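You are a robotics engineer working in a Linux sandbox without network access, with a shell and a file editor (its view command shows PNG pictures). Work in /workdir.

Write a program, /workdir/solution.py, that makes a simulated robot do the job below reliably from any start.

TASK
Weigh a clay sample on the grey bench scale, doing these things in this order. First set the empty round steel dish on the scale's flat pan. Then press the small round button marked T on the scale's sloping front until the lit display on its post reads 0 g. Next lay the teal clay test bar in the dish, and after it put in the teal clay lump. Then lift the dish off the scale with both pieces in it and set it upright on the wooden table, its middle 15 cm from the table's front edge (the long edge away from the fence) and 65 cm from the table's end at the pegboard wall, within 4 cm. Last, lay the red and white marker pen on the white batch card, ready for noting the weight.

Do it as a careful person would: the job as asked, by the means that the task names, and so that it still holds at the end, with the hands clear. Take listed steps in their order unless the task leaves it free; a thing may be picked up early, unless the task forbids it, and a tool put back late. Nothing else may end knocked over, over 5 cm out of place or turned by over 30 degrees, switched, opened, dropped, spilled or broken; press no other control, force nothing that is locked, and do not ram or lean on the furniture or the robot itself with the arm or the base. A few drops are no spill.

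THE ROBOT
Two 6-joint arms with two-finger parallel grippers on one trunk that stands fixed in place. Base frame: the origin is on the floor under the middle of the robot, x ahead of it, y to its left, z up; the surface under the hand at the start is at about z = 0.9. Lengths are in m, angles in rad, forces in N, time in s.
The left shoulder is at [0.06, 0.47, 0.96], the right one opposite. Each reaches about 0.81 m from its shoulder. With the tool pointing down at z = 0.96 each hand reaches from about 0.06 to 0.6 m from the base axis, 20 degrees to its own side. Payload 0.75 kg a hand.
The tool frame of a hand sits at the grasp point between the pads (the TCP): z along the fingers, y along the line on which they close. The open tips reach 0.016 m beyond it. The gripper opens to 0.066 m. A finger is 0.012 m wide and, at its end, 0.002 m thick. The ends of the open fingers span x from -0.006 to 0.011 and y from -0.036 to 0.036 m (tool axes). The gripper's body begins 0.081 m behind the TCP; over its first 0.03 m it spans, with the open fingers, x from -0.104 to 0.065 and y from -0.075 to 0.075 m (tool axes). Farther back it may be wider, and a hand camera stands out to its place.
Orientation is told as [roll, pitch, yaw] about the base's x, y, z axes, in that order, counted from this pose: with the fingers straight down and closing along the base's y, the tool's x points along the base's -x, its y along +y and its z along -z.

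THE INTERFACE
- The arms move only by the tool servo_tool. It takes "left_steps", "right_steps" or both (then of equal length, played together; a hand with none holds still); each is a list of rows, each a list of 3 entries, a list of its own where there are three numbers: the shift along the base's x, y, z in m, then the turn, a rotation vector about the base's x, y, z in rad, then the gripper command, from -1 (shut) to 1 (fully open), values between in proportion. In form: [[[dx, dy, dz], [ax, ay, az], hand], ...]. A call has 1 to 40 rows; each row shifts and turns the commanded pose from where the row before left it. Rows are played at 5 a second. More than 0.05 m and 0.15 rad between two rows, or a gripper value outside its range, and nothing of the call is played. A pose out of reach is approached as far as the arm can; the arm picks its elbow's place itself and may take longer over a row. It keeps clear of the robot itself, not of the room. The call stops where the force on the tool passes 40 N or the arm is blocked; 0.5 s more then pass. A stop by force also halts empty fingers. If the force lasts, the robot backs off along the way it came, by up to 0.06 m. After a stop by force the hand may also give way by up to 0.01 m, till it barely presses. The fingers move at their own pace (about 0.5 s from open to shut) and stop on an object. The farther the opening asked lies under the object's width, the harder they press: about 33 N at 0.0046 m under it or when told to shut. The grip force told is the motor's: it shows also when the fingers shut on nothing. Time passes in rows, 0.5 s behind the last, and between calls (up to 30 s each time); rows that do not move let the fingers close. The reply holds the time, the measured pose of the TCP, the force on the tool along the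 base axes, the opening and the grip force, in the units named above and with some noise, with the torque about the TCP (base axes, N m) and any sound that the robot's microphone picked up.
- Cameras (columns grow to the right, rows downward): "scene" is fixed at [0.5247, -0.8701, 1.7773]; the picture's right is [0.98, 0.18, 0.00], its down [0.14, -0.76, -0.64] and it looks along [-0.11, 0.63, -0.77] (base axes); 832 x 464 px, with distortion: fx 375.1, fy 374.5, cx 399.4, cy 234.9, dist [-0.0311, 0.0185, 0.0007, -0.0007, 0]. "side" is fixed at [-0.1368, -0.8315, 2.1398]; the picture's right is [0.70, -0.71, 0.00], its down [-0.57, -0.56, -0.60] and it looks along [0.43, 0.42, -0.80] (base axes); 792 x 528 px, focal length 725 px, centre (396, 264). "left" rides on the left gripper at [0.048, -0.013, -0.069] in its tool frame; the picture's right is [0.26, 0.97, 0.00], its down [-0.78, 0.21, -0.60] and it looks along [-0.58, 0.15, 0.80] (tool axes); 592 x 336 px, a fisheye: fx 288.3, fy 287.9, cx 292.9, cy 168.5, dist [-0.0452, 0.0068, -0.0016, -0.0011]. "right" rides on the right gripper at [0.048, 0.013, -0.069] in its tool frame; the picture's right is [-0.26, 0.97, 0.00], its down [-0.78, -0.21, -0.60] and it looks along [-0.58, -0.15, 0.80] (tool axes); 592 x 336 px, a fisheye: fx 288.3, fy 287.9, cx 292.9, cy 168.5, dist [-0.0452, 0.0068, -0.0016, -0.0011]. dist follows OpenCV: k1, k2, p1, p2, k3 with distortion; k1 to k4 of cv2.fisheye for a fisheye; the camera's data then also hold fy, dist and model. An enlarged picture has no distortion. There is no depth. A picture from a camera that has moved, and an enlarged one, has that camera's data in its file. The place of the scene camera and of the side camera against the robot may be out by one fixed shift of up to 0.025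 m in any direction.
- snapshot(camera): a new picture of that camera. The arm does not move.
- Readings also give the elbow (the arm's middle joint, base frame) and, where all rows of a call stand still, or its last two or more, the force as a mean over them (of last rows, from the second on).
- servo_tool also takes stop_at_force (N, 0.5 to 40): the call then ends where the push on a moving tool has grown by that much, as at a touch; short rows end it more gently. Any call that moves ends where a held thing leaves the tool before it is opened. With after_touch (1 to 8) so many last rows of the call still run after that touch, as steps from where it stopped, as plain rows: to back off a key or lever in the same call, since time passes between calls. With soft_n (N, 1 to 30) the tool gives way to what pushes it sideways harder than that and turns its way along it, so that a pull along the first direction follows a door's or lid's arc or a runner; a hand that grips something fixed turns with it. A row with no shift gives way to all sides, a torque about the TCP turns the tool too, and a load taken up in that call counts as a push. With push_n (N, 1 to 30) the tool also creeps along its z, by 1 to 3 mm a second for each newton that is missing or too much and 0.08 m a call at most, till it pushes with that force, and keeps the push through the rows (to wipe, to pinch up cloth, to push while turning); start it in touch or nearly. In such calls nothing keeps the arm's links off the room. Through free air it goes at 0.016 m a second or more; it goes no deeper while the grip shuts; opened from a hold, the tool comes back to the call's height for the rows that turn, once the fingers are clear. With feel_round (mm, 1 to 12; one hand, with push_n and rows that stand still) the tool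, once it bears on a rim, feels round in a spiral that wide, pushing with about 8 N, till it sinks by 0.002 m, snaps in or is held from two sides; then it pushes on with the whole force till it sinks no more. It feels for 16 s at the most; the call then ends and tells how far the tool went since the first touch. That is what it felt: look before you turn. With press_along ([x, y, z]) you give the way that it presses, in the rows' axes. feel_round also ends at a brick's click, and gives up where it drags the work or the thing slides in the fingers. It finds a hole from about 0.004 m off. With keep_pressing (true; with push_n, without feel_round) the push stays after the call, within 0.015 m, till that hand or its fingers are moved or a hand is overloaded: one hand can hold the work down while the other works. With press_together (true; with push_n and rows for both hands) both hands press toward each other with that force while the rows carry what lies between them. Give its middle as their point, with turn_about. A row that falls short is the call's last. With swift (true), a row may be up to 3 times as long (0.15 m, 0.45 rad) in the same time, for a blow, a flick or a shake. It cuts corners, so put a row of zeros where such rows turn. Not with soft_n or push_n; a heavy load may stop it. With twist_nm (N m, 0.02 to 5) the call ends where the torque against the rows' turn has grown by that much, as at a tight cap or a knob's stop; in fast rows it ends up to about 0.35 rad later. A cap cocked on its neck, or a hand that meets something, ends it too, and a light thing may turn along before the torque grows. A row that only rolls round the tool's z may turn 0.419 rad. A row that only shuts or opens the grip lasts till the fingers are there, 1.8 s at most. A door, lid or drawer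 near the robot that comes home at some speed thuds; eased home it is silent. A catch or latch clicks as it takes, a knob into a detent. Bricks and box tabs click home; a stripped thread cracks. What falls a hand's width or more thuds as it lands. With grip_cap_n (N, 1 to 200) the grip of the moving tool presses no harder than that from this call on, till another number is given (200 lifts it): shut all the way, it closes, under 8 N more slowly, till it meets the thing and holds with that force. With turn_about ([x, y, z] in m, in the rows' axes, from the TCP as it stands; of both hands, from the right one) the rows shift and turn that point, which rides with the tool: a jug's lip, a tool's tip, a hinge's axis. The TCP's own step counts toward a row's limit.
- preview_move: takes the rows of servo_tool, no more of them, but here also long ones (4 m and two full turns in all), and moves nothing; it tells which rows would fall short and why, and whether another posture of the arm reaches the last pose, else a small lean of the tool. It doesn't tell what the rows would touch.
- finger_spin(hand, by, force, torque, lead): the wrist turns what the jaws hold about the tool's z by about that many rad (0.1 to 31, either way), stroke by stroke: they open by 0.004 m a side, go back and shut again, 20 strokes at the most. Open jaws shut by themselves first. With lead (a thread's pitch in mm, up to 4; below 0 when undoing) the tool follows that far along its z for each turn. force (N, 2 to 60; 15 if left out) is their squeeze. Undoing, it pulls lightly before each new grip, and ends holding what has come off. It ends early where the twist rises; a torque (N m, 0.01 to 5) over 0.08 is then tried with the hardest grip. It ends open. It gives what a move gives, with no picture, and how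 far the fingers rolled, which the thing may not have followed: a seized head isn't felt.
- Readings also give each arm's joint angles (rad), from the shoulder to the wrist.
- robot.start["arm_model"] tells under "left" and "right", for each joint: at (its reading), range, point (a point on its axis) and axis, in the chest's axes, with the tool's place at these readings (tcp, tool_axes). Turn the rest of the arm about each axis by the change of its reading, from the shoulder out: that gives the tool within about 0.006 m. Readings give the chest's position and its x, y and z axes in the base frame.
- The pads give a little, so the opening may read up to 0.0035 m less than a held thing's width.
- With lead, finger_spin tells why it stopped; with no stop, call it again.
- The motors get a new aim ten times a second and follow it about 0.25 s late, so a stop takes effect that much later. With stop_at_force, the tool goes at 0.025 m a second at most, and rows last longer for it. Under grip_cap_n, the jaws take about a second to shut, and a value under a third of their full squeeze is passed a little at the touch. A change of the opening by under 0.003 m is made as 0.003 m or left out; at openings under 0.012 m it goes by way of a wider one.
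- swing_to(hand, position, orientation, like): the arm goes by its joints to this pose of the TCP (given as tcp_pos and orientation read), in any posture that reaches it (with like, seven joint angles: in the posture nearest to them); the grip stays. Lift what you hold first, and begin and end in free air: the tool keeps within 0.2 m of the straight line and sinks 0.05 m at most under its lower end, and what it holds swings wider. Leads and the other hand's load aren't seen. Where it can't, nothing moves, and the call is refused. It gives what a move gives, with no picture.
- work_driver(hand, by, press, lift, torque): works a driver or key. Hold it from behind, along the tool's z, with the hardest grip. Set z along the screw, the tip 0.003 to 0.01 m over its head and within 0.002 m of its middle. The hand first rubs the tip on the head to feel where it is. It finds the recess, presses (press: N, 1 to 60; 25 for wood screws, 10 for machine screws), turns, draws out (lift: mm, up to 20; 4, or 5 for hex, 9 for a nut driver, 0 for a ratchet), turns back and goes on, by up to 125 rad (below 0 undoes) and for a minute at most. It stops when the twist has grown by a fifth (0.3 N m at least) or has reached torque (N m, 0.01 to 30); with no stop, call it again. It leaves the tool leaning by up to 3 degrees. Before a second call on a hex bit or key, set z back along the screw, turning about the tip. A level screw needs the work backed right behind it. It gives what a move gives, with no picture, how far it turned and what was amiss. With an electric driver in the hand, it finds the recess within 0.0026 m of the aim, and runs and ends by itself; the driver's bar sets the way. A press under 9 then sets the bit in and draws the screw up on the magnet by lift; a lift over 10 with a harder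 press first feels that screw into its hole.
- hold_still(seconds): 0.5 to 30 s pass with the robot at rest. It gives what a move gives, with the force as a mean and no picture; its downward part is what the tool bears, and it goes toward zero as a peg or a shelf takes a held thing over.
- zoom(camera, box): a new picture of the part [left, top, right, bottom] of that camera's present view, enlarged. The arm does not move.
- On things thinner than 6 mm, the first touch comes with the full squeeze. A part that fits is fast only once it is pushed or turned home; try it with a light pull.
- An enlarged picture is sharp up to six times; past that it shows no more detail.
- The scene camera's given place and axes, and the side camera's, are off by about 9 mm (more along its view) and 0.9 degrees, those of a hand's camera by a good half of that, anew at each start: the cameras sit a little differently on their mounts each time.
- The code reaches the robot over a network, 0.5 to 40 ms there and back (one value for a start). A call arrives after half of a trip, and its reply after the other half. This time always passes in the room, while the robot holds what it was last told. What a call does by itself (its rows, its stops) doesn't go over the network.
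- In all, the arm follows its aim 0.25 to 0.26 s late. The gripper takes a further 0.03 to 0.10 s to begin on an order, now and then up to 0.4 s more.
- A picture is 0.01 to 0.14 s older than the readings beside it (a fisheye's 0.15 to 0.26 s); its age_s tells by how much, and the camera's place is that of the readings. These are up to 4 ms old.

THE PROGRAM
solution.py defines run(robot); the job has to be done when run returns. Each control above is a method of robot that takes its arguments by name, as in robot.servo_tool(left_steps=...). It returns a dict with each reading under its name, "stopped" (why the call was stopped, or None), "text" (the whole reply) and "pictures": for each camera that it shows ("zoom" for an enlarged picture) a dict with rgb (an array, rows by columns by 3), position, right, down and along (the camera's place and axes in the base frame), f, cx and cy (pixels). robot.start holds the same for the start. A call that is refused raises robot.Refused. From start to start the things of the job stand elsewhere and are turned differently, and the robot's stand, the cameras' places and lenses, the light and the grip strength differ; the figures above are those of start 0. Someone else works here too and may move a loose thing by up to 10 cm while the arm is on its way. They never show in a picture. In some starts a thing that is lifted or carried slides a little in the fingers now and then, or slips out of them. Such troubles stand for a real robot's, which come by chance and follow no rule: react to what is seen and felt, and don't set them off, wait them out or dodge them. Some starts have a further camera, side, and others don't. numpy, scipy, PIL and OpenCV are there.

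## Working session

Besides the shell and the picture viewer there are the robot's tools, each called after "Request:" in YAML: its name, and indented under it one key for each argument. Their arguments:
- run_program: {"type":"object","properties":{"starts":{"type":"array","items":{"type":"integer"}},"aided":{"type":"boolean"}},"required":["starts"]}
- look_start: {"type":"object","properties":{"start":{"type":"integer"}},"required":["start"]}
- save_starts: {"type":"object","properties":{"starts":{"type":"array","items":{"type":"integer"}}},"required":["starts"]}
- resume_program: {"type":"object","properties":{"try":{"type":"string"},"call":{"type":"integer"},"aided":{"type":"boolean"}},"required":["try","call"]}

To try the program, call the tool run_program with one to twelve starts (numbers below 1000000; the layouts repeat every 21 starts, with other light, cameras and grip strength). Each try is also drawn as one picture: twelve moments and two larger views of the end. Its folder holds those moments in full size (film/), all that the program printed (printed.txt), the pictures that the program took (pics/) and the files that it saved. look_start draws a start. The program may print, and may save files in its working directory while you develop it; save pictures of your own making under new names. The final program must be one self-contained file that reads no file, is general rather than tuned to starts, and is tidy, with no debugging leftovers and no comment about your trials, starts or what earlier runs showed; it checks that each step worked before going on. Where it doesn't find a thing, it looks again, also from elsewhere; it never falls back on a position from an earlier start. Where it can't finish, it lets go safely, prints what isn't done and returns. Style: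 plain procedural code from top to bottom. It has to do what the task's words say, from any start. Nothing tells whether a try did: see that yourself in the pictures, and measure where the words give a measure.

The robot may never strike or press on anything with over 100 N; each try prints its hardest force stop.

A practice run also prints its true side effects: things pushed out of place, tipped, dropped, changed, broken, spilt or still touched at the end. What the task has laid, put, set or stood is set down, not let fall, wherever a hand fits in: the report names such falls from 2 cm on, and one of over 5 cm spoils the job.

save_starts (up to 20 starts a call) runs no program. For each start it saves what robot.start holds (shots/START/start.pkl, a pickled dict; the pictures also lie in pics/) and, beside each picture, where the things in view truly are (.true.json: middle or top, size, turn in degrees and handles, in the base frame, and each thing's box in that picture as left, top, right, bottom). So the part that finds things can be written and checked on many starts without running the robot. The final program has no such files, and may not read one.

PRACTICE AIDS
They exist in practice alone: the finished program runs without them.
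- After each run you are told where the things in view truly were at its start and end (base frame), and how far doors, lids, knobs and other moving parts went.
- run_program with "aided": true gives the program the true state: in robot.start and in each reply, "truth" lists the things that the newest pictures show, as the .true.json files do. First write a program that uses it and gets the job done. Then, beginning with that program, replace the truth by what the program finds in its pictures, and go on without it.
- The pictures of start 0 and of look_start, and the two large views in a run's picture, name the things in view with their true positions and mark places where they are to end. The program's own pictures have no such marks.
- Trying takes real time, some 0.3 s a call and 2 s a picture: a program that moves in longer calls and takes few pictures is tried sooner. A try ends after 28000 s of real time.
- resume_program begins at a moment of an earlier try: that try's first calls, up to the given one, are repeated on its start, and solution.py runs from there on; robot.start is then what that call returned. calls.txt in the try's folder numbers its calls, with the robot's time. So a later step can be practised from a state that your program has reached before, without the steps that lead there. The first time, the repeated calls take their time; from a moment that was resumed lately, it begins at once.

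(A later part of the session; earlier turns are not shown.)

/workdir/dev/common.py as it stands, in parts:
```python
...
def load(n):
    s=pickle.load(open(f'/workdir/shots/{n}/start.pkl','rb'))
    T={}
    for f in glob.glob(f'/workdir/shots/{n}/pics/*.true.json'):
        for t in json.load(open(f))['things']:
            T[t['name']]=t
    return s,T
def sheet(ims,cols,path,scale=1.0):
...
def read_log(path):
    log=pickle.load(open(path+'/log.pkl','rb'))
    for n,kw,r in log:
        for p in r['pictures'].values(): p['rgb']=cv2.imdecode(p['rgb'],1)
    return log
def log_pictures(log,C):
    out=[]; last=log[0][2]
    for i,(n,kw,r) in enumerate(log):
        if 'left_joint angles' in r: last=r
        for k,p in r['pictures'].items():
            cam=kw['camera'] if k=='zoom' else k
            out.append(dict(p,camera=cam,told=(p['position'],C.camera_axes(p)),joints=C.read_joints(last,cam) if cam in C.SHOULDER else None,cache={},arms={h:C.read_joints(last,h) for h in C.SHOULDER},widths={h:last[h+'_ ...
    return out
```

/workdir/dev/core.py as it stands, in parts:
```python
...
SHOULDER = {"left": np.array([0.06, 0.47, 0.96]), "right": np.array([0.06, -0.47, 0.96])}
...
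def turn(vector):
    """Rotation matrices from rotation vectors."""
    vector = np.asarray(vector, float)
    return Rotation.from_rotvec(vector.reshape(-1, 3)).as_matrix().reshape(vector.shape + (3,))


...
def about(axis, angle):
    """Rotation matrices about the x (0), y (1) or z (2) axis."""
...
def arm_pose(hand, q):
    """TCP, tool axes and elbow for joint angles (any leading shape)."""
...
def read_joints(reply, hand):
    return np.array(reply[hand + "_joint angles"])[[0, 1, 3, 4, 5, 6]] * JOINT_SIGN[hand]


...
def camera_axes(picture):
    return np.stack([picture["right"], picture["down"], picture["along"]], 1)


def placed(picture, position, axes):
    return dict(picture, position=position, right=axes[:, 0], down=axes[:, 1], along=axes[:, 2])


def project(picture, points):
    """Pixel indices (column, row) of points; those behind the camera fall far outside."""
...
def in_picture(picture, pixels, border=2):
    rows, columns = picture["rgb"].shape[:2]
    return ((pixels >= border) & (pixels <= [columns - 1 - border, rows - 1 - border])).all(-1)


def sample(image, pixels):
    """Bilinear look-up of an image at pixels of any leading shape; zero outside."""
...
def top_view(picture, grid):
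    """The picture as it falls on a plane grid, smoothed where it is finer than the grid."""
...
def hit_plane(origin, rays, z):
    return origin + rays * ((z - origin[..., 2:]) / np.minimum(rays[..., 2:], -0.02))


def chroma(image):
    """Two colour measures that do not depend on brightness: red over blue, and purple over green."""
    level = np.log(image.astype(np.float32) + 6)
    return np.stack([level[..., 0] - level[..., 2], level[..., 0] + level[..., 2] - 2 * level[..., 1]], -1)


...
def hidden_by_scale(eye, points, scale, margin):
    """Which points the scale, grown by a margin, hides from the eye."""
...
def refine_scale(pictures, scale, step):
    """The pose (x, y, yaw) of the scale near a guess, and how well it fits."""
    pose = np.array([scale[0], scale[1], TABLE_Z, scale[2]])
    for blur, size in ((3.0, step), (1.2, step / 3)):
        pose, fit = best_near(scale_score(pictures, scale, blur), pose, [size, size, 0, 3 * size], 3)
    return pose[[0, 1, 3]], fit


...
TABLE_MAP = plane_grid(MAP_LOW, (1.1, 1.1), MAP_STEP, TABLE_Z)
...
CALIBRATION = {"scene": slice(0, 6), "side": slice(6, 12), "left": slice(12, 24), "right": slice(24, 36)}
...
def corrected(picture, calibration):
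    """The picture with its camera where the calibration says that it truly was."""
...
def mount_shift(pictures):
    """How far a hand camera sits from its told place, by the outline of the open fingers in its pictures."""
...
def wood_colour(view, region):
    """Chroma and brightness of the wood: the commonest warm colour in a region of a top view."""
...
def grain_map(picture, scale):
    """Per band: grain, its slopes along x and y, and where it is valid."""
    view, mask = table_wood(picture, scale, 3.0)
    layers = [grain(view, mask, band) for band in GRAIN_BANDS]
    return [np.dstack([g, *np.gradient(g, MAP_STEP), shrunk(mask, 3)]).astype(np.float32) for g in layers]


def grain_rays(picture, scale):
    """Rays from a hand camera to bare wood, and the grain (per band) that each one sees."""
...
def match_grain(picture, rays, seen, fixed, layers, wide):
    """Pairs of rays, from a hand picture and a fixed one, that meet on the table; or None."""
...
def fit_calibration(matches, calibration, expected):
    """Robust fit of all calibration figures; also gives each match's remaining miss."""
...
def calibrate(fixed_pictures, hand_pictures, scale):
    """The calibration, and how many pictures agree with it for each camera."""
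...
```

Request:
run_program:
  starts: [2,6,7,8,9,11,13,14,16,17,18,19]
  aided: true

```text
start 2: the program ran to its end; ended at 74 s after 44 calls; force stops 0; side effects: none; picture: runs/006_start2/film.png
truly, at the start (base frame, m): steel parts dish middle [0.551, 0.144, 0.921], turned -172.0 degrees; bench scale pan top [0.51, -0.218, 1.005], turned -90.0 degrees; bench scale tare button middle [0.346, -0.278, 0.964], slid to -0.0 (shut 0.0, open 0.002); clay test bar middle [0.574, -0.45, 0.912], turned 168.0 degrees; clay lump middle [0.37, -0.484, 0.909], turned -175.0 degrees; side table top [0.585, 0.03, 0.9], turned -90.0 degrees; marker pen middle [0.41, -0.57, 0.909], turned -178.0 degrees; batch card middle [0.726, -0.532, 0.901], turned 44.0 degrees; bench scale middle [0.49, -0.218, 1.11], turned -90.0 degrees
truly, at the end (base frame, m): steel parts dish middle [0.551, 0.144, 0.921], turned -172.0 degrees; bench scale pan top [0.51, -0.218, 1.005], turned -90.0 degrees; bench scale tare button middle [0.346, -0.278, 0.964], slid to -0.0 (shut 0.0, open 0.002); clay test bar middle [0.574, -0.45, 0.912], turned 168.0 degrees; clay lump middle [0.37, -0.484, 0.909], turned -175.0 degrees; side table top [0.585, 0.03, 0.9], turned -90.0 degrees; marker pen middle [0.41, -0.57, 0.909], turned -178.0 degrees; batch card middle [0.726, -0.532, 0.901], turned 44.0 degrees; bench scale middle [0.49, -0.218, 1.11], turned -90.0 degrees
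truly, parts that move: bench scale tare button slides from 0 (shut) to 2 (open) mm: -0 at the start, -0 to -0 on the way, -0 at the end
left [1, 1, 1, 1, 1, 1, 1, 1] True
right [1, 1, 1, 1, 1, 1, 1, 1] True

start 6: the program ran to its end; ended at 75 s after 44 calls; force stops 0; side effects: none; picture: runs/006_start6/film.png
truly, at the start (base frame, m): steel parts dish middle [0.596, 0.263, 0.921], turned -21.0 degrees; bench scale pan top [0.56, -0.071, 1.005], turned -90.0 degrees; bench scale tare button middle [0.396, -0.131, 0.964], slid to -0.0 (shut 0.0, open 0.002); clay test bar middle [0.545, -0.352, 0.912], turned -11.0 degrees; clay lump middle [0.396, -0.327, 0.909], turned 83.0 degrees; side table top [0.635, 0.13, 0.9], turned -90.0 degrees; marker pen middle [0.492, -0.486, 0.909], turned -30.0 degrees; batch card middle [0.78, -0.333, 0.901], turned 86.0 degrees; bench scale middle [0.54, -0.071, 1.11], turned -90.0 degrees
truly, at the end (base frame, m): steel parts dish middle [0.596, 0.263, 0.921], turned -21.0 degrees; bench scale pan top [0.56, -0.071, 1.005], turned -90.0 degrees; bench scale tare button middle [0.396, -0.131, 0.964], slid to -0.0 (shut 0.0, open 0.002); clay test bar middle [0.545, -0.352, 0.912], turned -11.0 degrees; clay lump middle [0.396, -0.327, 0.909], turned 83.0 degrees; side table top [0.635, 0.13, 0.9], turned -90.0 degrees; marker pen middle [0.492, -0.486, 0.909], turned -30.0 degrees; batch card middle [0.78, -0.333, 0.901], turned 86.0 degrees
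truly, parts that move: bench scale tare button slides from 0 (shut) to 2 (open) mm: -0 at the start, -0 to -0 on the way, -0 at the end
left [1, 1, 1, 1, 1, 1, 1, 1] True
right [1, 1, 1, 1, 1, 1, 1, 1] True

start 7: the program ran to its end; ended at 74 s after 44 calls; force stops 0; side effects: none; picture: runs/006_start7/film.png
truly, at the start (base frame, m): steel parts dish middle [0.744, 0.254, 0.921], turned -81.0 degrees; bench scale pan top [0.614, -0.01, 1.005], turned -90.0 degrees; bench scale tare button middle [0.45, -0.07, 0.964], slid to -0.0 (shut 0.0, open 0.002); clay test bar middle [0.585, -0.237, 0.912], turned -107.0 degrees; clay lump middle [0.487, -0.372, 0.909], turned 180.0 degrees; marker pen middle [0.587, -0.465, 0.909], turned 1.0 degrees; batch card middle [0.771, -0.359, 0.901], turned 140.0 degrees; bench scale middle [0.594, -0.01, 1.11], turned -90.0 degrees
truly, at the end (base frame, m): steel parts dish middle [0.744, 0.254, 0.921], turned -81.0 degrees; bench scale pan top [0.614, -0.01, 1.005], turned -90.0 degrees; bench scale tare button middle [0.45, -0.07, 0.964], slid to -0.0 (shut 0.0, open 0.002); clay test bar middle [0.585, -0.237, 0.912], turned -107.0 degrees; clay lump middle [0.487, -0.372, 0.909], turned 180.0 degrees; marker pen middle [0.587, -0.465, 0.909], turned 1.0 degrees; batch card middle [0.771, -0.359, 0.901], turned 140.0 degrees
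truly, parts that move: bench scale tare button slides from 0 (shut) to 2 (open) mm: -0 at the start, -0 to -0 on the way, -0 at the end
left [1, 1, 1, 1, 1, 1, 1, 1] True
right [1, 1, 1, 1, 1, 1, 1, 1] True

start 8: the program ran to its end; ended at 75 s after 44 calls; force stops 0; side effects: none; picture: runs/006_start8/film.png
truly, at the start (base frame, m): steel parts dish middle [0.546, 0.269, 0.921], turned -113.0 degrees; bench scale pan top [0.51, -0.066, 1.005], turned -90.0 degrees; bench scale tare button middle [0.346, -0.126, 0.964], slid to -0.0 (shut 0.0, open 0.002); clay test bar middle [0.52, -0.296, 0.912], turned -90.0 degrees; clay lump middle [0.458, -0.293, 0.909], turned -26.0 degrees; marker pen middle [0.559, -0.429, 0.909], turned -87.0 degrees; batch card middle [0.676, -0.337, 0.901], turned 73.0 degrees; bench scale middle [0.49, -0.066, 1.11], turned -90.0 degrees
truly, at the end (base frame, m): steel parts dish middle [0.546, 0.269, 0.921], turned -113.0 degrees; bench scale pan top [0.51, -0.066, 1.005], turned -90.0 degrees; bench scale tare button middle [0.346, -0.126, 0.964], slid to -0.0 (shut 0.0, open 0.002); clay test bar middle [0.52, -0.296, 0.912], turned -90.0 degrees; clay lump middle [0.458, -0.293, 0.909], turned -26.0 degrees; side table top [0.585, 0.18, 0.9], turned -90.0 degrees; marker pen middle [0.559, -0.429, 0.909], turned -87.0 degrees; batch card middle [0.676, -0.337, 0.901], turned 73.0 degrees
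truly, parts that move: bench scale tare button slides from 0 (shut) to 2 (open) mm: -0 at the start, -0 to -0 on the way, -0 at the end
left [1, 1, 1, 1, 1, 1, 1, 1] True
right [1, 1, 1, 1, 1, 1, 1, 1] True

start 9: the program ran to its end; ended at 74 s after 44 calls; force stops 0; side effects: none; picture: runs/006_start9/film.png
truly, at the start (base frame, m): steel parts dish middle [0.621, 0.269, 0.921], turned -90.0 degrees; bench scale pan top [0.51, -0.067, 1.005], turned -90.0 degrees; bench scale tare button middle [0.346, -0.127, 0.964], slid to -0.0 (shut 0.0, open 0.002); clay test bar middle [0.49, -0.288, 0.912], turned 131.0 degrees; clay lump middle [0.382, -0.298, 0.909], turned -40.0 degrees; marker pen middle [0.489, -0.516, 0.909], turned 34.0 degrees; batch card middle [0.643, -0.477, 0.901], turned -175.0 degrees; bench scale middle [0.49, -0.067, 1.11], turned -90.0 degrees
truly, at the end (base frame, m): steel parts dish middle [0.621, 0.269, 0.921], turned -90.0 degrees; bench scale pan top [0.51, -0.067, 1.005], turned -90.0 degrees; bench scale tare button middle [0.346, -0.127, 0.964], slid to -0.0 (shut 0.0, open 0.002); clay test bar middle [0.49, -0.288, 0.912], turned 131.0 degrees; clay lump middle [0.382, -0.298, 0.909], turned -40.0 degrees; marker pen middle [0.489, -0.516, 0.909], turned 34.0 degrees; batch card middle [0.643, -0.477, 0.901], turned -175.0 degrees
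truly, parts that move: bench scale tare button slides from 0 (shut) to 2 (open) mm: -0 at the start, -0 to -0 on the way, -0 at the end
left [1, 1, 1, 1, 1, 1, 1, 1] True
right [1, 1, 1, 1, 1, 1, 1, 1] True

start 11: the program ran to its end; ended at 73 s after 44 calls; force stops 0; side effects: none; picture: runs/006_start11/film.png
truly, at the start (base frame, m): steel parts dish middle [0.64, 0.155, 0.921], turned 30.0 degrees; bench scale pan top [0.56, -0.124, 1.005], turned -90.0 degrees; bench scale tare button middle [0.396, -0.184, 0.964], slid to -0.0 (shut 0.0, open 0.002); clay test bar middle [0.561, -0.367, 0.912], turned 158.0 degrees; clay lump middle [0.333, -0.329, 0.909], turned 32.0 degrees; marker pen middle [0.69, -0.429, 0.909], turned -101.0 degrees; batch card middle [0.819, -0.416, 0.901], turned 122.0 degrees; bench scale middle [0.54, -0.124, 1.11], turned -90.0 degrees
truly, at the end (base frame, m): steel parts dish middle [0.64, 0.155, 0.921], turned 30.0 degrees; bench scale pan top [0.56, -0.124, 1.005], turned -90.0 degrees; bench scale tare button middle [0.396, -0.184, 0.964], slid to -0.0 (shut 0.0, open 0.002); clay test bar middle [0.561, -0.367, 0.912], turned 158.0 degrees; clay lump middle [0.333, -0.329, 0.909], turned 32.0 degrees; side table top [0.635, 0.08, 0.9], turned -90.0 degrees; marker pen middle [0.69, -0.429, 0.909], turned -101.0 degrees; batch card middle [0.819, -0.416, 0.901], turned 122.0 degrees
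truly, parts that move: bench scale tare button slides from 0 (shut) to 2 (open) mm: -0 at the start, -0 to -0 on the way, -0 at the end
left [1, 1, 1, 1, 1, 1, 1, 1] True
right [1, 1, 1, 1, 1, 1, 1, 1] True

start 13: the program ran to its end; ended at 75 s after 44 calls; force stops 0; side effects: none; picture: runs/006_start13/film.png
truly, at the start (base frame, m): steel parts dish middle [0.676, 0.277, 0.921], turned 148.0 degrees; bench scale pan top [0.555, -0.01, 1.005], turned -90.0 degrees; bench scale tare button middle [0.391, -0.07, 0.964], slid to -0.0 (shut 0.0, open 0.002); clay test bar middle [0.564, -0.27, 0.912], turned 36.0 degrees; clay lump middle [0.438, -0.274, 0.909], turned 16.0 degrees; marker pen middle [0.597, -0.44, 0.909], turned -26.0 degrees; batch card middle [0.772, -0.267, 0.901], turned 68.0 degrees; bench scale middle [0.535, -0.01, 1.11], turned -90.0 degrees
truly, at the end (base frame, m): steel parts dish middle [0.676, 0.277, 0.921], turned 148.0 degrees; bench scale pan top [0.555, -0.01, 1.005], turned -90.0 degrees; bench scale tare button middle [0.391, -0.07, 0.964], slid to -0.0 (shut 0.0, open 0.002); clay test bar middle [0.564, -0.27, 0.912], turned 36.0 degrees; clay lump middle [0.438, -0.274, 0.909], turned 16.0 degrees; marker pen middle [0.597, -0.44, 0.909], turned -26.0 degrees; batch card middle [0.772, -0.267, 0.901], turned 68.0 degrees
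truly, parts that move: bench scale tare button slides from 0 (shut) to 2 (open) mm: -0 at the start, -0 to -0 on the way, -0 at the end
left [1, 1, 1, 1, 1, 1, 1, 1] True
right [1, 1, 1, 1, 1, 1, 1, 1] True

start 14: the program ran to its end; ended at 73 s after 44 calls; force stops 0; side effects: none; picture: runs/006_start14/film.png
truly, at the start (base frame, m): steel parts dish middle [0.665, 0.23, 0.921], turned 179.0 degrees; bench scale pan top [0.646, -0.11, 1.005], turned -90.0 degrees; bench scale tare button middle [0.482, -0.17, 0.964], slid to -0.0 (shut 0.0, open 0.002); clay test bar middle [0.626, -0.345, 0.912], turned 103.0 degrees; clay lump middle [0.517, -0.46, 0.909], turned 41.0 degrees; marker pen middle [0.63, -0.524, 0.909], turned -85.0 degrees; batch card middle [0.721, -0.463, 0.901], turned 109.0 degrees; bench scale middle [0.626, -0.11, 1.11], turned -90.0 degrees
truly, at the end (base frame, m): steel parts dish middle [0.665, 0.23, 0.921], turned 179.0 degrees; bench scale pan top [0.646, -0.11, 1.005], turned -90.0 degrees; bench scale tare button middle [0.482, -0.17, 0.964], slid to -0.0 (shut 0.0, open 0.002); clay test bar middle [0.626, -0.345, 0.912], turned 103.0 degrees; clay lump middle [0.517, -0.46, 0.909], turned 41.0 degrees; marker pen middle [0.63, -0.524, 0.909], turned -85.0 degrees; batch card middle [0.721, -0.463, 0.901], turned 109.0 degrees
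truly, parts that move: bench scale tare button slides from 0 (shut) to 2 (open) mm: -0 at the start, -0 to -0 on the way, -0 at the end
left [1, 1, 1, 1, 1, 1, 1, 1] True
right [1, 1, 1, 1, 1, 1, 1, 1] True

start 16: the program ran to its end; ended at 74 s after 44 calls; force stops 0; side effects: none; picture: runs/006_start16/film.png
truly, at the start (base frame, m): steel parts dish middle [0.761, 0.229, 0.921], turned 98.0 degrees; bench scale pan top [0.61, -0.041, 1.005], turned -90.0 degrees; bench scale tare button middle [0.446, -0.101, 0.964], slid to -0.0 (shut 0.0, open 0.002); clay test bar middle [0.641, -0.386, 0.912], turned -163.0 degrees; clay lump middle [0.428, -0.275, 0.909], turned 13.0 degrees; marker pen middle [0.528, -0.473, 0.909], turned -77.0 degrees; batch card middle [0.795, -0.373, 0.901], turned -174.0 degrees; bench scale middle [0.59, -0.041, 1.11], turned -90.0 degrees
truly, at the end (base frame, m): steel parts dish middle [0.761, 0.229, 0.921], turned 98.0 degrees; bench scale pan top [0.61, -0.041, 1.005], turned -90.0 degrees; bench scale tare button middle [0.446, -0.101, 0.964], slid to -0.0 (shut 0.0, open 0.002); clay test bar middle [0.641, -0.386, 0.912], turned -163.0 degrees; clay lump middle [0.428, -0.275, 0.909], turned 13.0 degrees; side table top [0.685, 0.13, 0.9], turned -90.0 degrees; marker pen middle [0.528, -0.473, 0.909], turned -77.0 degrees; batch card middle [0.795, -0.373, 0.901], turned -174.0 degrees
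truly, parts that move: bench scale tare button slides from 0 (shut) to 2 (open) mm: -0 at the start, -0 to -0 on the way, -0 at the end
left [1, 1, 1, 1, 1, 1, 1, 1] True
right [1, 1, 1, 1, 1, 1, 1, 1] True

start 17: the program ran to its end; ended at 76 s after 44 calls; force stops 0; side effects: none; picture: runs/006_start17/film.png
truly, at the start (base frame, m): steel parts dish middle [0.755, 0.325, 0.921], turned -173.0 degrees; bench scale pan top [0.621, -0.06, 1.005], turned -90.0 degrees; bench scale tare button middle [0.457, -0.12, 0.964], slid to -0.0 (shut 0.0, open 0.002); clay test bar middle [0.581, -0.398, 0.912], turned -79.0 degrees; clay lump middle [0.543, -0.275, 0.909], turned -104.0 degrees; marker pen middle [0.7, -0.5, 0.909], turned -110.0 degrees; batch card middle [0.805, -0.32, 0.901], turned 128.0 degrees; bench scale middle [0.601, -0.06, 1.11], turned -90.0 degrees
truly, at the end (base frame, m): steel parts dish middle [0.755, 0.325, 0.921], turned -173.0 degrees; bench scale pan top [0.621, -0.06, 1.005], turned -90.0 degrees; bench scale tare button middle [0.457, -0.12, 0.964], slid to -0.0 (shut 0.0, open 0.002); clay test bar middle [0.581, -0.398, 0.912], turned -79.0 degrees; clay lump middle [0.543, -0.275, 0.909], turned -104.0 degrees; marker pen middle [0.7, -0.5, 0.909], turned -110.0 degrees; batch card middle [0.805, -0.32, 0.901], turned 128.0 degrees
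truly, parts that move: bench scale tare button slides from 0 (shut) to 2 (open) mm: -0 at the start, -0 to -0 on the way, -0 at the end
left [1, 1, 1, 1, 1, 1, 1, 1] True
right [1, 1, 1, 1, 1, 1, 1, 1] True

start 18: the program ran to its end; ended at 75 s after 44 calls; force stops 0; side effects: none; picture: runs/006_start18/film.png
truly, at the start (base frame, m): steel parts dish middle [0.729, 0.332, 0.921], turned -103.0 degrees; bench scale pan top [0.584, -0.01, 1.005], turned -90.0 degrees; bench scale tare button middle [0.42, -0.07, 0.964], slid to -0.0 (shut 0.0, open 0.002); clay test bar middle [0.576, -0.234, 0.912], turned -124.0 degrees; clay lump middle [0.481, -0.243, 0.909], turned -54.0 degrees; side table top [0.585, 0.13, 0.9], turned -90.0 degrees; marker pen middle [0.473, -0.388, 0.909], turned -116.0 degrees; batch card middle [0.756, -0.345, 0.901], turned -86.0 degrees; bench scale middle [0.564, -0.01, 1.11], turned -90.0 degrees
truly, at the end (base frame, m): steel parts dish middle [0.729, 0.332, 0.921], turned -103.0 degrees; bench scale pan top [0.584, -0.01, 1.005], turned -90.0 degrees; bench scale tare button middle [0.42, -0.07, 0.964], slid to -0.0 (shut 0.0, open 0.002); clay test bar middle [0.576, -0.234, 0.912], turned -124.0 degrees; clay lump middle [0.481, -0.243, 0.909], turned -54.0 degrees; side table top [0.585, 0.13, 0.9], turned -90.0 degrees; marker pen middle [0.473, -0.388, 0.909], turned -116.0 degrees; batch card middle [0.756, -0.345, 0.901], turned -86.0 degrees
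truly, parts that move: bench scale tare button slides from 0 (shut) to 2 (open) mm: -0 at the start, -0 to -0 on the way, -0 at the end
left [1, 1, 1, 1, 1, 1, 1, 1] True
right [1, 1, 1, 1, 1, 1, 1, 1] True

start 19: the program ran to its end; ended at 75 s after 44 calls; force stops 0; side effects: none; picture: runs/006_start19/film.png
truly, at the start (base frame, m): steel parts dish middle [0.591, 0.177, 0.921], turned 178.0 degrees; bench scale pan top [0.56, -0.149, 1.005], turned -90.0 degrees; bench scale tare button middle [0.396, -0.209, 0.964], slid to -0.0 (shut 0.0, open 0.002); clay test bar middle [0.515, -0.38, 0.912], turned 48.0 degrees; clay lump middle [0.339, -0.397, 0.909], turned 135.0 degrees; side table top [0.635, 0.18, 0.9], turned -90.0 degrees; marker pen middle [0.439, -0.529, 0.909], turned 129.0 degrees; batch card middle [0.709, -0.526, 0.901], turned 132.0 degrees; bench scale middle [0.54, -0.149, 1.11], turned -90.0 degrees
truly, at the end (base frame, m): steel parts dish middle [0.591, 0.177, 0.921], turned 178.0 degrees; bench scale pan top [0.56, -0.149, 1.005], turned -90.0 degrees; bench scale tare button middle [0.396, -0.209, 0.964], slid to -0.0 (shut 0.0, open 0.002); clay test bar middle [0.515, -0.38, 0.912], turned 48.0 degrees; clay lump middle [0.339, -0.397, 0.909], turned 135.0 degrees; side table top [0.635, 0.18, 0.9], turned -90.0 degrees; marker pen middle [0.439, -0.529, 0.909], turned 129.0 degrees; batch card middle [0.709, -0.526, 0.901], turned 132.0 degrees
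truly, parts that move: bench scale tare button slides from 0 (shut) to 2 (open) mm: -0 at the start, -0 to -0 on the way, -0 at the end
left [1, 1, 1, 1, 1, 1, 1, 1] True
right [1, 1, 1, 1, 1, 1, 1, 1] True
```

```bash
cd /workdir/dev; cat > t19.py <<'E'
from common import *
import core as C, time, sys
from multiprocessing import Pool
cv2.setNumThreads(1)
def f(path):
    n=int(path.split('start')[1]); log=read_log(path); P=log_pictures(log,C); T=load(n)[1]
    fixed=[p for p in P if p['kind']=='snapshot' and p['camera'] not in C.SHOULDER]
    hands=[p for p in P if p['kind']=='snapshot' and p['camera'] in C.SHOULDER]
    t=time.time(); sc=np.r_[np.array(T['bench scale pan']['top'][:2]),0]; cal,ag=C.calibrate(fixed,hands,sc+[0.01,0,0])
    pickle.dump(cal,open(path+'/cal.pkl','wb'))
    F=[C.corrected(p,cal) for p in fixed]; maps=[C.grain_map(p,sc) for p in F]; M=[]
    for p in [C.corrected(p,cal) for p in hands]:
        seen=C.grain_rays(p,sc)
        if seen: M+=[C.match_grain(p,*seen,f,l,False) for f,l in zip(F,maps)]
    M=[m for m in M if m]
    ex=np.zeros(36)
    for h in C.SHOULDER: ex[C.CALIBRATION[h]][6:9]=C.mount_shift([p for p in hands if p['camera']==h])
    slim={id(p):{k:v for k,v in p.items() if k not in('rgb','cache','reply','truth')} for m in M for p in m['pictures']}
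    pickle.dump(([dict(m,pictures=[slim[id(p)] for p in m['pictures']]) for m in M],cal,ex),open(path+'/matches.pkl','wb'))
    c,size=C.fit_calibration(M,cal,ex)
    s,fit=C.refine_scale([C.corrected(p,cal) for p in [p for p in P if p['kind']=='zoom'][2:6:3]],sc,0.008)
    print(n,'%.0fs'%(time.time()-t),list(ag.values()),len(M),'miss',np.round(np.percentile(size,[25,50,75,90])*1000,1),'mount-ex',np.round((cal-ex)[18:21]*1000),np.round((cal-ex)[30:33]*1000),'scale',np.round((s-sc)*1000),flush=True)
Pool(2).map(f,sorted(glob.glob('/workdir/runs/006_*')),1)
E
export OMP_NUM_THREADS=1 OPENBLAS_NUM_THREADS=1; python3 t19.py
```

```text
11 40s [8, 8, 4, 5] 30 miss [1.5 2.7 4.5 8.2] mount-ex [ 0. -1. -2.] [ 0. -1. -2.] scale [ 1.  5. -3.]
13 40s [14, 15, 7, 8] 31 miss [0.6 1.1 2.1 2.5] mount-ex [ 0. -0. -2.] [ 1.  1. -2.] scale [ -5.   1. -11.]
16 37s [10, 7, 5, 5] 30 miss [1.4 2.2 4.  7.7] mount-ex [ 0.  0. -1.] [ 0.  0. -1.] scale [ 2.  0. -7.]
14 38s [11, 12, 5, 7] 31 miss [1.1 1.8 2.4 4.1] mount-ex [ 0. -1. -1.] [ 0. -1. -2.] scale [ 0. 12. 15.]
17 37s [14, 15, 8, 8] 31 miss [0.9 1.1 2.  2.7] mount-ex [-0.  1. -1.] [ 0.  0. -3.] scale [ 2.  8. 16.]
18 38s [11, 13, 5, 8] 28 miss [0.8 1.5 1.9 3.7] mount-ex [ 0. -0. -2.] [ 1. -1. -2.] scale [1. 1. 4.]
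19 38s [14, 15, 8, 7] 32 miss [1.  1.1 1.5 2.6] mount-ex [ 1.  1. -1.] [ 1.  1. -2.] scale [-4.  4.  6.]
2 38s [14, 14, 8, 6] 31 miss [1.  1.7 2.2 2.4] mount-ex [ 4. -1. -2.] [ 1. -0. -2.] scale [-4.  4. -5.]
6 35s [9, 8, 6, 5] 29 miss [1.1 2.  3.3 8. ] mount-ex [2. 1. 0.] [ 0. -0. -1.] scale [-1.  3. 12.]
7 34s [11, 11, 5, 7] 27 miss [1.  1.3 2.6 3.6] mount-ex [ 0.  0. -2.] [ 2. -1. -1.] scale [  3.  -2. -11.]
8 35s [12, 12, 6, 6] 30 miss [0.9 1.2 1.6 3.1] mount-ex [ 1.  0. -2.] [ 2.  1. -1.] scale [  1.   0. -16.]
9 35s [14, 13, 6, 8] 30 miss [1.  1.3 1.7 3. ] mount-ex [ 1. -1. -1.] [ 2.  0. -0.] scale [ 5.  3. -4.]
```

```bash
cd /workdir/dev; cat > t20.py <<'E'
from common import *
import core as C, sys
from scipy.optimize import least_squares
np.set_printoptions(precision=2)
def torques(h,q):
    # gravity moments (m*kg) about each joint axis
    W=C.about(2,q[0]); U=W@C.about(1,q[1]+C.UPPER_BEND); F=W@C.about(1,q[1]+q[2]); F4=F@C.about(2,q[3]); F5=F4@C.about(1,q[4]); A=F5@C.about(2,q[5])
    S=C.SHOULDER[h]; E=S+C.UPPER_ARM*U[:,2]; Wr=E+0.3*F[:,2]
    ms=[(0.8,S+0.2*U[:,2],1),(0.7,E+0.17*F[:,2],2),(0.8,Wr+A@[-0.01,0,0.08],5)]
    ax=[(W[:,2],S),(W[:,1],S),(W[:,1],E),(F[:,2],Wr),(F4[:,1],Wr),(A[:,2],Wr)]
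    return np.array([sum(m*a@np.cross(r-p,[0,0,-9.81]) for m,r,last in ms if last>=j) for j,(a,p) in enumerate(ax)])
D=[]
for path in sorted(glob.glob('/workdir/runs/006_*')):
    M,cal,ex=pickle.load(open(path+'/matches.pkl','rb')); log=pickle.load(open(path+'/log.pkl','rb'))
    for m in M:
        p=m['pictures'][0]; h=p['camera']; qs=[C.read_joints(r,h) for n,kw,r in log[:p['call']] if 'left_joint angles' in r]
        p['dir']=np.sign(qs[-1]-qs[-2]); p['tau']=torques(h,p['joints']); m['rays']=[r[:12] for r in m['rays']]
    D.append((path[-8:],M,cal,ex))
pickle.dump(D,open('D.pkl','wb'))
def cam(p,c,extra,model):
    h=p['camera']
    if h not in C.SHOULDER: return C.corrected(p,c)
    c=c.copy(); e=extra.reshape(2,-1)[int(h=='right')]; s=C.CALIBRATION[h].start
    if model=='sag': c[s:s+6]+=e*p['tau']/[1,3,1.5,.4,.4,.1]
    if model=='play': c[s:s+6]+=e*np.tanh(p['tau']/0.05)
    if model=='dir': c[s:s+6]+=e*p['dir']
    q=C.corrected(p,c)
    if model=='base':
        R=C.turn(e[3:]); q=C.placed(q,C.SHOULDER[h]+R@(q['position']-C.SHOULDER[h])+e[:3]*0.5,R@C.camera_axes(q))
    if model=='tool':
        A=C.arm_pose(h,p['joints'])[1]; q=C.placed(q,q['position']+A@e[:3]*0.5,C.turn(A@e[3:])@C.camera_axes(q))
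    return q
def miss(M,x,model):
    cs={id(p):p for m in M for p in m['pictures']}; cs={k:cam(p,x[:36],x[36:],model) for k,p in cs.items()}
    return np.array([np.subtract(*[C.hit_plane(cs[id(p)]['position'],r@C.camera_axes(cs[id(p)]).T,0.9) for p,r in zip(m['pictures'],m['rays'])])[:,:2] for m in M])
if __name__=='__main__':
  for model in ('none','sag','play','dir','base','tool'):
    out=[];E=[]
    for name,M,cal,ex in D[:8]:
        x=np.r_[cal,np.zeros(12)]; x0=np.r_[ex,np.zeros(12)]; sp=np.r_[C.CALIBRATION_SPREAD,np.full(12,0.02)]
        for it in range(5):
            r=miss(M,x,model); size=np.sqrt(((r*[1,.5])**2).sum(-1).mean(-1)); w=(1/(1+(size/(0.01 if it<2 else 0.003))**2))[:,None,None]/[0.0015,0.004]
            J=np.stack([((miss(M,x+s,model)-r)*w).ravel()/1e-5 for s in 1e-5*np.eye(48)],1)
            x=x-np.linalg.solve(J.T@J+np.diag(sp**-2.),J.T@(r*w).ravel()+(x-x0)/sp**2)
        out.append(np.percentile(size,[50,85])*1000); E+=list(x[36:].reshape(2,6))
    print(model,np.array(out).T.ravel(),'\n   mean',np.degrees(np.mean(E,0)),'sd',np.degrees(np.std(E,0)),flush=True)
E
export OMP_NUM_THREADS=1 OPENBLAS_NUM_THREADS=1; time python3 t20.py
```

```text
none [1.83 1.06 1.78 1.86 1.25 1.21 1.11 1.45 4.55 2.   2.7  4.23 1.9  2.09 1.91 2.06] 
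   mean [0. 0. 0. 0. 0. 0.] sd [0. 0. 0. 0. 0. 0.]
sag [1.3  0.98 1.66 1.34 1.09 1.31 0.95 1.05 2.51 1.56 2.66 2.54 1.53 1.85 1.59 1.61] 
   mean [ 0.   -0.14  0.66  0.26  0.38 -0.22] sd [0.   0.2  0.26 0.16 0.22 0.23]
play [1.81 1.03 1.66 1.53 1.34 1.21 1.09 1.44 3.83 1.79 2.82 3.03 1.51 2.11 1.9  2.22] 
   mean [ 0.   -0.2   0.77  0.12  0.25 -0.03] sd [0.   0.35 0.47 0.11 0.16 0.27]
dir [1.91 0.99 1.17 1.6  1.16 0.84 1.   0.94 3.29 1.48 2.29 2.05 1.66 1.29 1.41 1.5 ] 
   mean [-0.17 -0.1  -0.14 -0.14 -0.17 -0.29] sd [0.09 0.12 0.12 0.14 0.1  0.16]
base [1.62 1.01 1.66 1.87 1.21 1.26 1.   1.26 4.94 1.96 2.03 4.18 1.38 2.39 1.73 1.88] 
   mean [ 0.06 -0.06  0.17 -0.01  0.32 -0.03] sd [0.59 0.7  0.47 0.46 0.69 0.35]
tool [1.53 1.08 1.59 2.19 1.19 1.07 1.19 1.24 3.54 1.8  2.66 3.55 1.81 1.77 1.89 1.78] 
   mean [ 0.21  0.02 -0.6   0.05 -0.03  0.12] sd [0.14 0.2  0.24 0.42 0.28 0.81]
real	0m24.456s
user	0m24.225s
sys	0m0.156s
```

```bash
cd /workdir/dev; cat > t21.py <<'E'
from common import *
import core as C, sys
np.set_printoptions(precision=2)
D=pickle.load(open('D.pkl','rb'))
for name,M,cal,ex in D:
    log=pickle.load(open(glob.glob('/workdir/runs/006_*'+name.split('_')[-1])[0]+'/log.pkl','rb'))
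    for m in M:
        p=m['pictures'][0]; h=p['camera']; qs=np.array([C.read_joints(r,h) for n,kw,r in log[:p['call']] if 'left_joint angles' in r])
        s=np.zeros(6)
        for d in np.diff(qs,axis=0): s=np.clip(s+d/0.005,-1,1)
        p['dir']=s
def cam(p,c,extra,model):
    h=p['camera']
    if h not in C.SHOULDER: return C.corrected(p,c)
    c=c.copy(); e=extra.reshape(2,-1)[int(h=='right')]; s=C.CALIBRATION[h].start
    c[s:s+6]+=e[:6]*p['tau']/[1,3,1.5,.4,.4,.1]+e[6:12]*p['dir']
    if model=='play': c[s:s+6]+=e[12:]*np.tanh(p['tau']/0.05)
    q=C.corrected(p,c); e=e[12:]
    if model=='base':
        R=C.turn(e[3:]); q=C.placed(q,C.SHOULDER[h]+R@(q['position']-C.SHOULDER[h])+e[:3]*0.5,R@C.camera_axes(q))
    if model=='tool':
        A=C.arm_pose(h,p['joints'])[1]; q=C.placed(q,q['position']+A@e[:3]*0.5,C.turn(A@e[3:])@C.camera_axes(q))
    return q
def miss(M,x,model):
    cs={id(p):p for m in M for p in m['pictures']}; cs={k:cam(p,x[:36],x[36:],model) for k,p in cs.items()}
    return np.array([np.subtract(*[C.hit_plane(cs[id(p)]['position'],r@C.camera_axes(cs[id(p)]).T,0.9) for p,r in zip(m['pictures'],m['rays'])])[:,:2] for m in M])
def run(model):
  mean=np.zeros(18); X={}
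  for outer in range(4):
    out=[];E=[];mo=[]
    for name,M,cal,ex in D:
        x0=np.r_[ex,mean,mean]; x=X.get(name,np.r_[cal,mean,mean]); sp=np.r_[C.CALIBRATION_SPREAD,np.full(36,0.004)]
        for it in range(2):
            r=miss(M,x,model); size=np.sqrt(((r*[1,.5])**2).sum(-1).mean(-1)); w=(1/(1+(size/(0.01 if outer<1 else 0.003))**2))[:,None,None]/[0.001,0.003]
            J=np.stack([((miss(M,x+s,model)-r)*w).ravel()/1e-5 for s in 1e-5*np.eye(72)],1)
            x=x-np.linalg.solve(J.T@J+np.diag(sp**-2.),J.T@(r*w).ravel()+(x-x0)/sp**2)
        X[name]=x; out.append(np.percentile(size,[50,85])*1000); E+=list(x[36:].reshape(2,18)); mo+=[(x[:36]-ex)[18:21],(x[:36]-ex)[30:33]]
    mean=mean+1.5*(np.mean(E,0)-mean)
  print(model,np.mean(out,0),'\n   mean',np.degrees(np.mean(E,0)),'\n   sd',np.degrees(np.std(E,0)),'mount',np.mean(mo,0)*1000,'offs',np.degrees(np.mean([x[s:s+6] for x in X.values() for s in (12,24)],0)),flush=True)
  if model=='none': print(np.degrees(np.array(E))[:,:12])
from multiprocessing import Pool
Pool(2).map(run,['none','play','base','tool'],1)
E
export OMP_NUM_THREADS=1 OPENBLAS_NUM_THREADS=1; time python3 t21.py
```

```text
none [0.88 1.66] 
   mean [ 0.   -0.1   0.66  0.1   0.27 -0.43 -0.12 -0.08 -0.09 -0.17 -0.06 -0.28  0.    0.    0.    0.    0.    0.  ] 
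   sd [0.   0.26 0.18 0.22 0.3  0.19 0.07 0.11 0.13 0.14 0.09 0.17 0.   0.   0.   0.   0.   0.  ] mount [ 1.14  0.24 -0.43] offs [-0.08 -0.61 -0.17  0.33 -0.97 -1.08]
play [0.74 1.39] 
   mean [ 0.    0.08  0.54  0.04 -0.17 -0.41 -0.09 -0.2  -0.28 -0.09 -0.06 -0.29  0.   -0.44  0.15  0.4   0.27 -0.33] 
   sd [0.   0.16 0.15 0.19 0.21 0.1  0.06 0.07 0.1  0.13 0.22 0.17 0.   0.04 0.03 0.17 0.3  0.18] mount [ 0.12  0.21 -0.58] offs [-0.05 -0.6   0.    0.31 -0.86 -0.99]
[[ 0.   -0.05  0.75  0.57  0.77 -0.5  -0.05 -0.09 -0.09 -0.02  0.02 -0.22]
 [ 0.    0.32  0.99  0.65 -0.31 -0.54 -0.25 -0.39 -0.52 -0.3  -0.35 -0.61]
 [ 0.    0.12  0.52  0.03  0.05 -0.38 -0.15 -0.16 -0.16 -0.01 -0.04 -0.18]
 [ 0.   -0.08  0.46 -0.    0.22 -0.47 -0.05 -0.06 -0.04 -0.27 -0.05 -0.27]
 [ 0.   -0.65  0.78  0.08  0.5  -0.59 -0.16 -0.06 -0.09 -0.08 -0.06 -0.43]
 [ 0.   -0.12  0.65 -0.07  0.38 -0.17 -0.13 -0.17 -0.12 -0.03 -0.04 -0.23]
 [ 0.   -0.46  0.77  0.22  0.65 -0.42 -0.05  0.11  0.06 -0.2  -0.07 -0.26]
 [ 0.   -0.03  0.71  0.06  0.36 -0.72 -0.19 -0.15 -0.25 -0.34 -0.2  -0.54]
 [ 0.   -0.29  0.66  0.07  0.43 -0.34 -0.06  0.09  0.08 -0.08  0.12 -0.16]
 [ 0.   -0.15  0.56  0.27  0.42 -0.31 -0.02 -0.05 -0.09  0.07  0.08 -0.07]
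 [ 0.    0.25  0.73  0.21  0.09 -0.96 -0.21 -0.03 -0.08 -0.32 -0.06 -0.61]
 [ 0.   -0.08  0.55  0.03 -0.14 -0.2  -0.12 -0.01 -0.02 -0.21 -0.11 -0.19]
 [ 0.   -0.21  0.88  0.04  0.36 -0.23 -0.06 -0.02  0.01 -0.08  0.06 -0.07]
 [ 0.    0.02  0.57  0.32  0.11 -0.36 -0.04 -0.19 -0.24 -0.05 -0.1  -0.28]
 [ 0.    0.03  0.59  0.27  0.08 -0.41 -0.15 -0.04 -0.05  0.02 -0.06 -0.1 ]
 [ 0.    0.01  0.71  0.22  0.28 -0.44 -0.08 -0.08 -0.1  -0.13 -0.01 -0.23]
 [ 0.   -0.85  1.14 -0.35  0.82 -0.07 -0.    0.13  0.18 -0.42  0.   -0.19]
 [ 0.   -0.25  0.74 -0.19  0.81 -0.68 -0.29 -0.09 -0.02 -0.48  0.   -0.65]
 [ 0.   -0.01  0.57  0.15  0.31 -0.57 -0.17 -0.01 -0.   -0.23 -0.05 -0.43]
 [ 0.    0.05  0.43 -0.06  0.06 -0.28 -0.11 -0.14 -0.16 -0.07 -0.12 -0.15]
 [ 0.   -0.23  0.78 -0.01  0.26 -0.42 -0.07 -0.03 -0.04 -0.23 -0.08 -0.24]
 [ 0.    0.04  0.49  0.1   0.15 -0.28 -0.1  -0.08 -0.08 -0.28 -0.11 -0.15]
 [ 0.    0.    0.57 -0.08  0.02 -0.38 -0.09 -0.22 -0.17 -0.09 -0.17 -0.28]
 [ 0.    0.19  0.26 -0.04 -0.28 -0.5  -0.19 -0.12 -0.13 -0.14 -0.15 -0.29]]
base [0.76 1.5 ] 
   mean [ 0.   -0.09  0.52  0.1   0.26 -0.37 -0.11 -0.13 -0.14 -0.11 -0.09 -0.26  0.04 -0.03 -0.07  0.04 -0.   -0.05] 
   sd [0.   0.24 0.18 0.2  0.29 0.18 0.07 0.12 0.14 0.13 0.1  0.14 0.12 0.32 0.19 0.36 0.28 0.07] mount [ 1.02  0.22 -0.45] offs [-0.07 -0.46 -0.05  0.34 -0.86 -1.12]
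tool [0.84 1.61] 
   mean [ 0.   -0.11  0.62  0.07  0.26 -0.41 -0.1  -0.06 -0.08 -0.15 -0.05 -0.26  0.23  0.04 -0.09  0.05 -0.14 -0.04] 
   sd [0.   0.25 0.17 0.21 0.3  0.18 0.07 0.11 0.13 0.13 0.1  0.17 0.1  0.14 0.11 0.13 0.12 0.05] mount [-0.01 -0.02 -0.01] offs [-0.08 -0.59 -0.07  0.31 -0.97 -1.03]
real	0m34.252s
user	1m3.224s
sys	0m0.216s
```

```bash
cd /workdir/dev; cat > t22.py <<'E'
exec(open('t21.py').read().split('def run(model)')[0])
mean=np.radians([0,0.05,0.55,0.05,0,-0.41,-0.09,-0.15,-0.2,-0.12,-0.06,-0.29,0,-0.3,0.1,0.3,0.2,-0.2])
def fit(M,cal,ex,mean,sd,free=None):
    x0=np.r_[ex,mean,mean]; x=np.r_[cal,mean,mean]; sp=np.r_[C.CALIBRATION_SPREAD,np.full(36,sd)]
    for it in range(6):
        r=miss(M,x,'play'); size=np.sqrt(((r*[1,.5])**2).sum(-1).mean(-1)); w=(1/(1+(size/(0.01 if it<2 else 0.004))**2))[:,None,None]/[0.001,0.003]
        J=np.stack([((miss(M,x+s,'play')-r)*w).ravel()/1e-5 for s in 1e-5*np.eye(72)],1)
        x=x-np.linalg.solve(J.T@J+np.diag(sp**-2.),J.T@(r*w).ravel()+(x-x0)/sp**2)
    return x
def tcp(p,x):
    h=p['camera']; e=x[36:].reshape(2,-1)[int(h=='right')]
    return C.arm_pose(h,p['joints']+x[C.CALIBRATION[h]][:6]+e[:6]*p['tau']/[1,3,1.5,.4,.4,.1]+e[6:12]*p['dir']+e[12:]*np.tanh(p['tau']/0.05))[0]
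def f(d):
    name,M,cal,ex=d; P={id(m['pictures'][0]):m['pictures'][0] for m in M}.values()
    a=fit(M,cal,ex,mean,0.004); out=[]
    for b in (np.r_[cal,np.zeros(36)],fit(M,cal,ex,mean*0,1e-6),fit(M,cal,ex,mean,1e-6)):
        e=np.array([tcp(p,b)-tcp(p,a) for p in P])*1000; out.append(np.r_[e.mean(0),e[:,2].std(),np.abs(e[:,2]).max()])
    print(name,*np.round(out,1),flush=True)
from multiprocessing import Pool
np.set_printoptions(precision=1)
Pool(2).map(f,D,1)
E
export OMP_NUM_THREADS=1 OPENBLAS_NUM_THREADS=1; time python3 t22.py
```

```text
_start11 [11.4  3.3 -3.4  1.5  5.4] [ 7.9  1.5 -5.9  1.9  8.8] [ 4.1  0.3 -3.2  1.3  5.1]
_start13 [ 3.3 -2.1 -2.2  0.9  3.8] [ 1.7 -1.  -2.7  0.6  3.9] [-0.9 -1.7  0.6  0.3  1.1]
_start14 [ 3.5 -1.8 -1.   1.4  3.3] [ 0.9  0.7 -2.6  1.   4.5] [-2.6  0.5  0.3  0.5  1.2]
_start16 [10.5  0.8 -3.   1.7  4.7] [ 7.2  2.8 -5.3  1.5  7.3] [ 2.6  2.6 -2.3  0.7  3.4]
_start17 [ 3.7  0.1 -0.9  0.8  2. ] [ 1.7  0.6 -2.7  0.8  4.1] [-0.7  1.1  1.3  1.1  2.9]
_start18 [ 3.9 -4.4 -2.3  1.6  5.2] [ 1.5 -2.5 -2.7  2.   5.9] [-1.7 -1.9  1.1  1.6  3. ]
_start19 [ 4.   1.4 -1.8  0.8  3.2] [ 2.2  0.5 -2.2  0.7  3.4] [0.6 2.3 0.8 0.4 1.3]
6_start2 [ 4.6  0.9 -0.1  0.6  1.2] [ 2.9 -0.1 -1.   0.5  1.9] [1.2 1.9 1.2 0.3 1.7]
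6_start6 [ 5.5  1.3 -0.4  1.8  3.2] [ 2.1  1.7 -2.3  2.2  5.4] [-2.3 -1.2 -0.3  1.4  2.5]
6_start7 [ 3.5 -0.2 -2.   1.2  3.9] [ 1.7  1.1 -2.5  1.4  4.5] [-0.3  1.   0.6  0.5  1.4]
6_start9 [ 2.2 -1.7 -2.   0.9  3.5] [ 1.3 -0.8 -1.8  1.3  4.1] [-1.2  0.9  1.1  1.1  2.4]
6_start8 [ 3.5 -2.5 -1.3  0.8  2.9] [ 2.3 -2.6 -1.5  0.7  2.9] [-0.  -1.8  1.1  0.4  1.9]
real	0m17.752s
user	0m34.043s
sys	0m0.171s
```

```bash
cd /workdir/dev; cat > t23.py <<'E'
from common import *
import core as C
rows=[]; ims=[]
for path in sorted(glob.glob('/workdir/runs/006_*')):
    n=int(path.split('start')[1]); log=read_log(path); P=log_pictures(log,C); T=load(n)[1]; cal=pickle.load(open(path+'/cal.pkl','rb'))
    sc=np.r_[T['bench scale pan']['top'][:2],0]
    Z=[p for p in P if p['kind']=='zoom']; R=[p for p in P if p['kind']=='snapshot' and p['camera']=='right']
    for p in (Z[1],Z[4],R[0],R[4]):
        p=C.corrected(p,cal); view=C.top_view(p,C.TABLE_MAP); near=(view.max(-1)>0)&~C.hidden_by_scale(p['position'],C.TABLE_MAP,sc,0.02)&(np.abs(C.TABLE_MAP[...,0]-0.6)<0.3)&(np.abs(C.TABLE_MAP[...,1])<0.7)
        if p['camera']=='right': near&=np.linalg.norm(C.TABLE_MAP[...,:2]-p['position'][:2],axis=-1)<0.5
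        w=C.wood_colour(view,near); im=cv2.GaussianBlur(p['rgb'].astype(np.float32),(0,0),1)
        def at(name,off):
            t=T[name]; X=np.array(t['centre'])+C.about(2,np.radians(t['yaw']))@off; u=C.project(p,X)
            if not C.in_picture(p,u) or C.hidden_by_scale(p['position'],X[None],sc,0.01)[0]: return [np.nan]*3
            c=C.sample(im,u[None])[0]; return [*(C.chroma(c)-w[0]),c.mean()/w[1]]
        rows.append([*w[0],w[1]]+at('clay test bar',[0,0,0.005])+at('clay lump',[0,0,0.005])+at('marker pen',[0.045,0,0.003])+at('marker pen',[-0.045,0,0.003])+at('batch card',[0,0.01,0]))
    if n in(2,9,17): ims+=[R[k]['rgb'] for k in (0,2,4)]
R=np.array(rows); np.set_printoptions(precision=2)
for k,name in enumerate(['wood','bar','lump','pen+','pen-','card']): print(name,*np.nanpercentile(R[:,3*k:3*k+3],[0,10,25,50,75,90,100],axis=0).T)
sheet(ims,3,'/workdir/view/a.png',0.9)
E
python3 t23.py
```

```text
wood [0.24 0.27 0.28 0.31 0.33 0.34 0.4 ] [-0.17 -0.15 -0.14 -0.14 -0.13 -0.11 -0.1 ] [129.6  135.97 146.75 155.97 162.92 167.72 173.4 ]
bar [-0.37 -0.36 -0.35 -0.35 -0.34 -0.33 -0.3 ] [-0.06 -0.05 -0.04 -0.02 -0.    0.02  0.03] [0.45 0.53 0.57 0.6  0.6  0.61 0.62]
lump [-0.4  -0.39 -0.38 -0.37 -0.36 -0.35 -0.28] [-0.12 -0.11 -0.09 -0.05 -0.02 -0.01 -0.  ] [0.48 0.56 0.58 0.6  0.63 0.64 0.66]
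pen+ [-0.26  0.24  0.41  0.63  0.82  0.84  0.91] [-0.    0.31  0.63  0.89  1.03  1.08  1.12] [0.11 0.6  0.68 0.76 0.8  0.92 1.09]
pen- [-0.34 -0.31 -0.29 -0.27 -0.25 -0.16 -0.08] [0.02 0.07 0.09 0.11 0.12 0.13 0.14] [0.18 1.   1.41 1.53 1.62 1.66 1.72]
card [-0.38 -0.33 -0.32 -0.3  -0.28 -0.27 -0.07] [0.01 0.11 0.12 0.12 0.13 0.14 0.15] [0.17 1.33 1.48 1.58 1.63 1.69 1.8 ]
```

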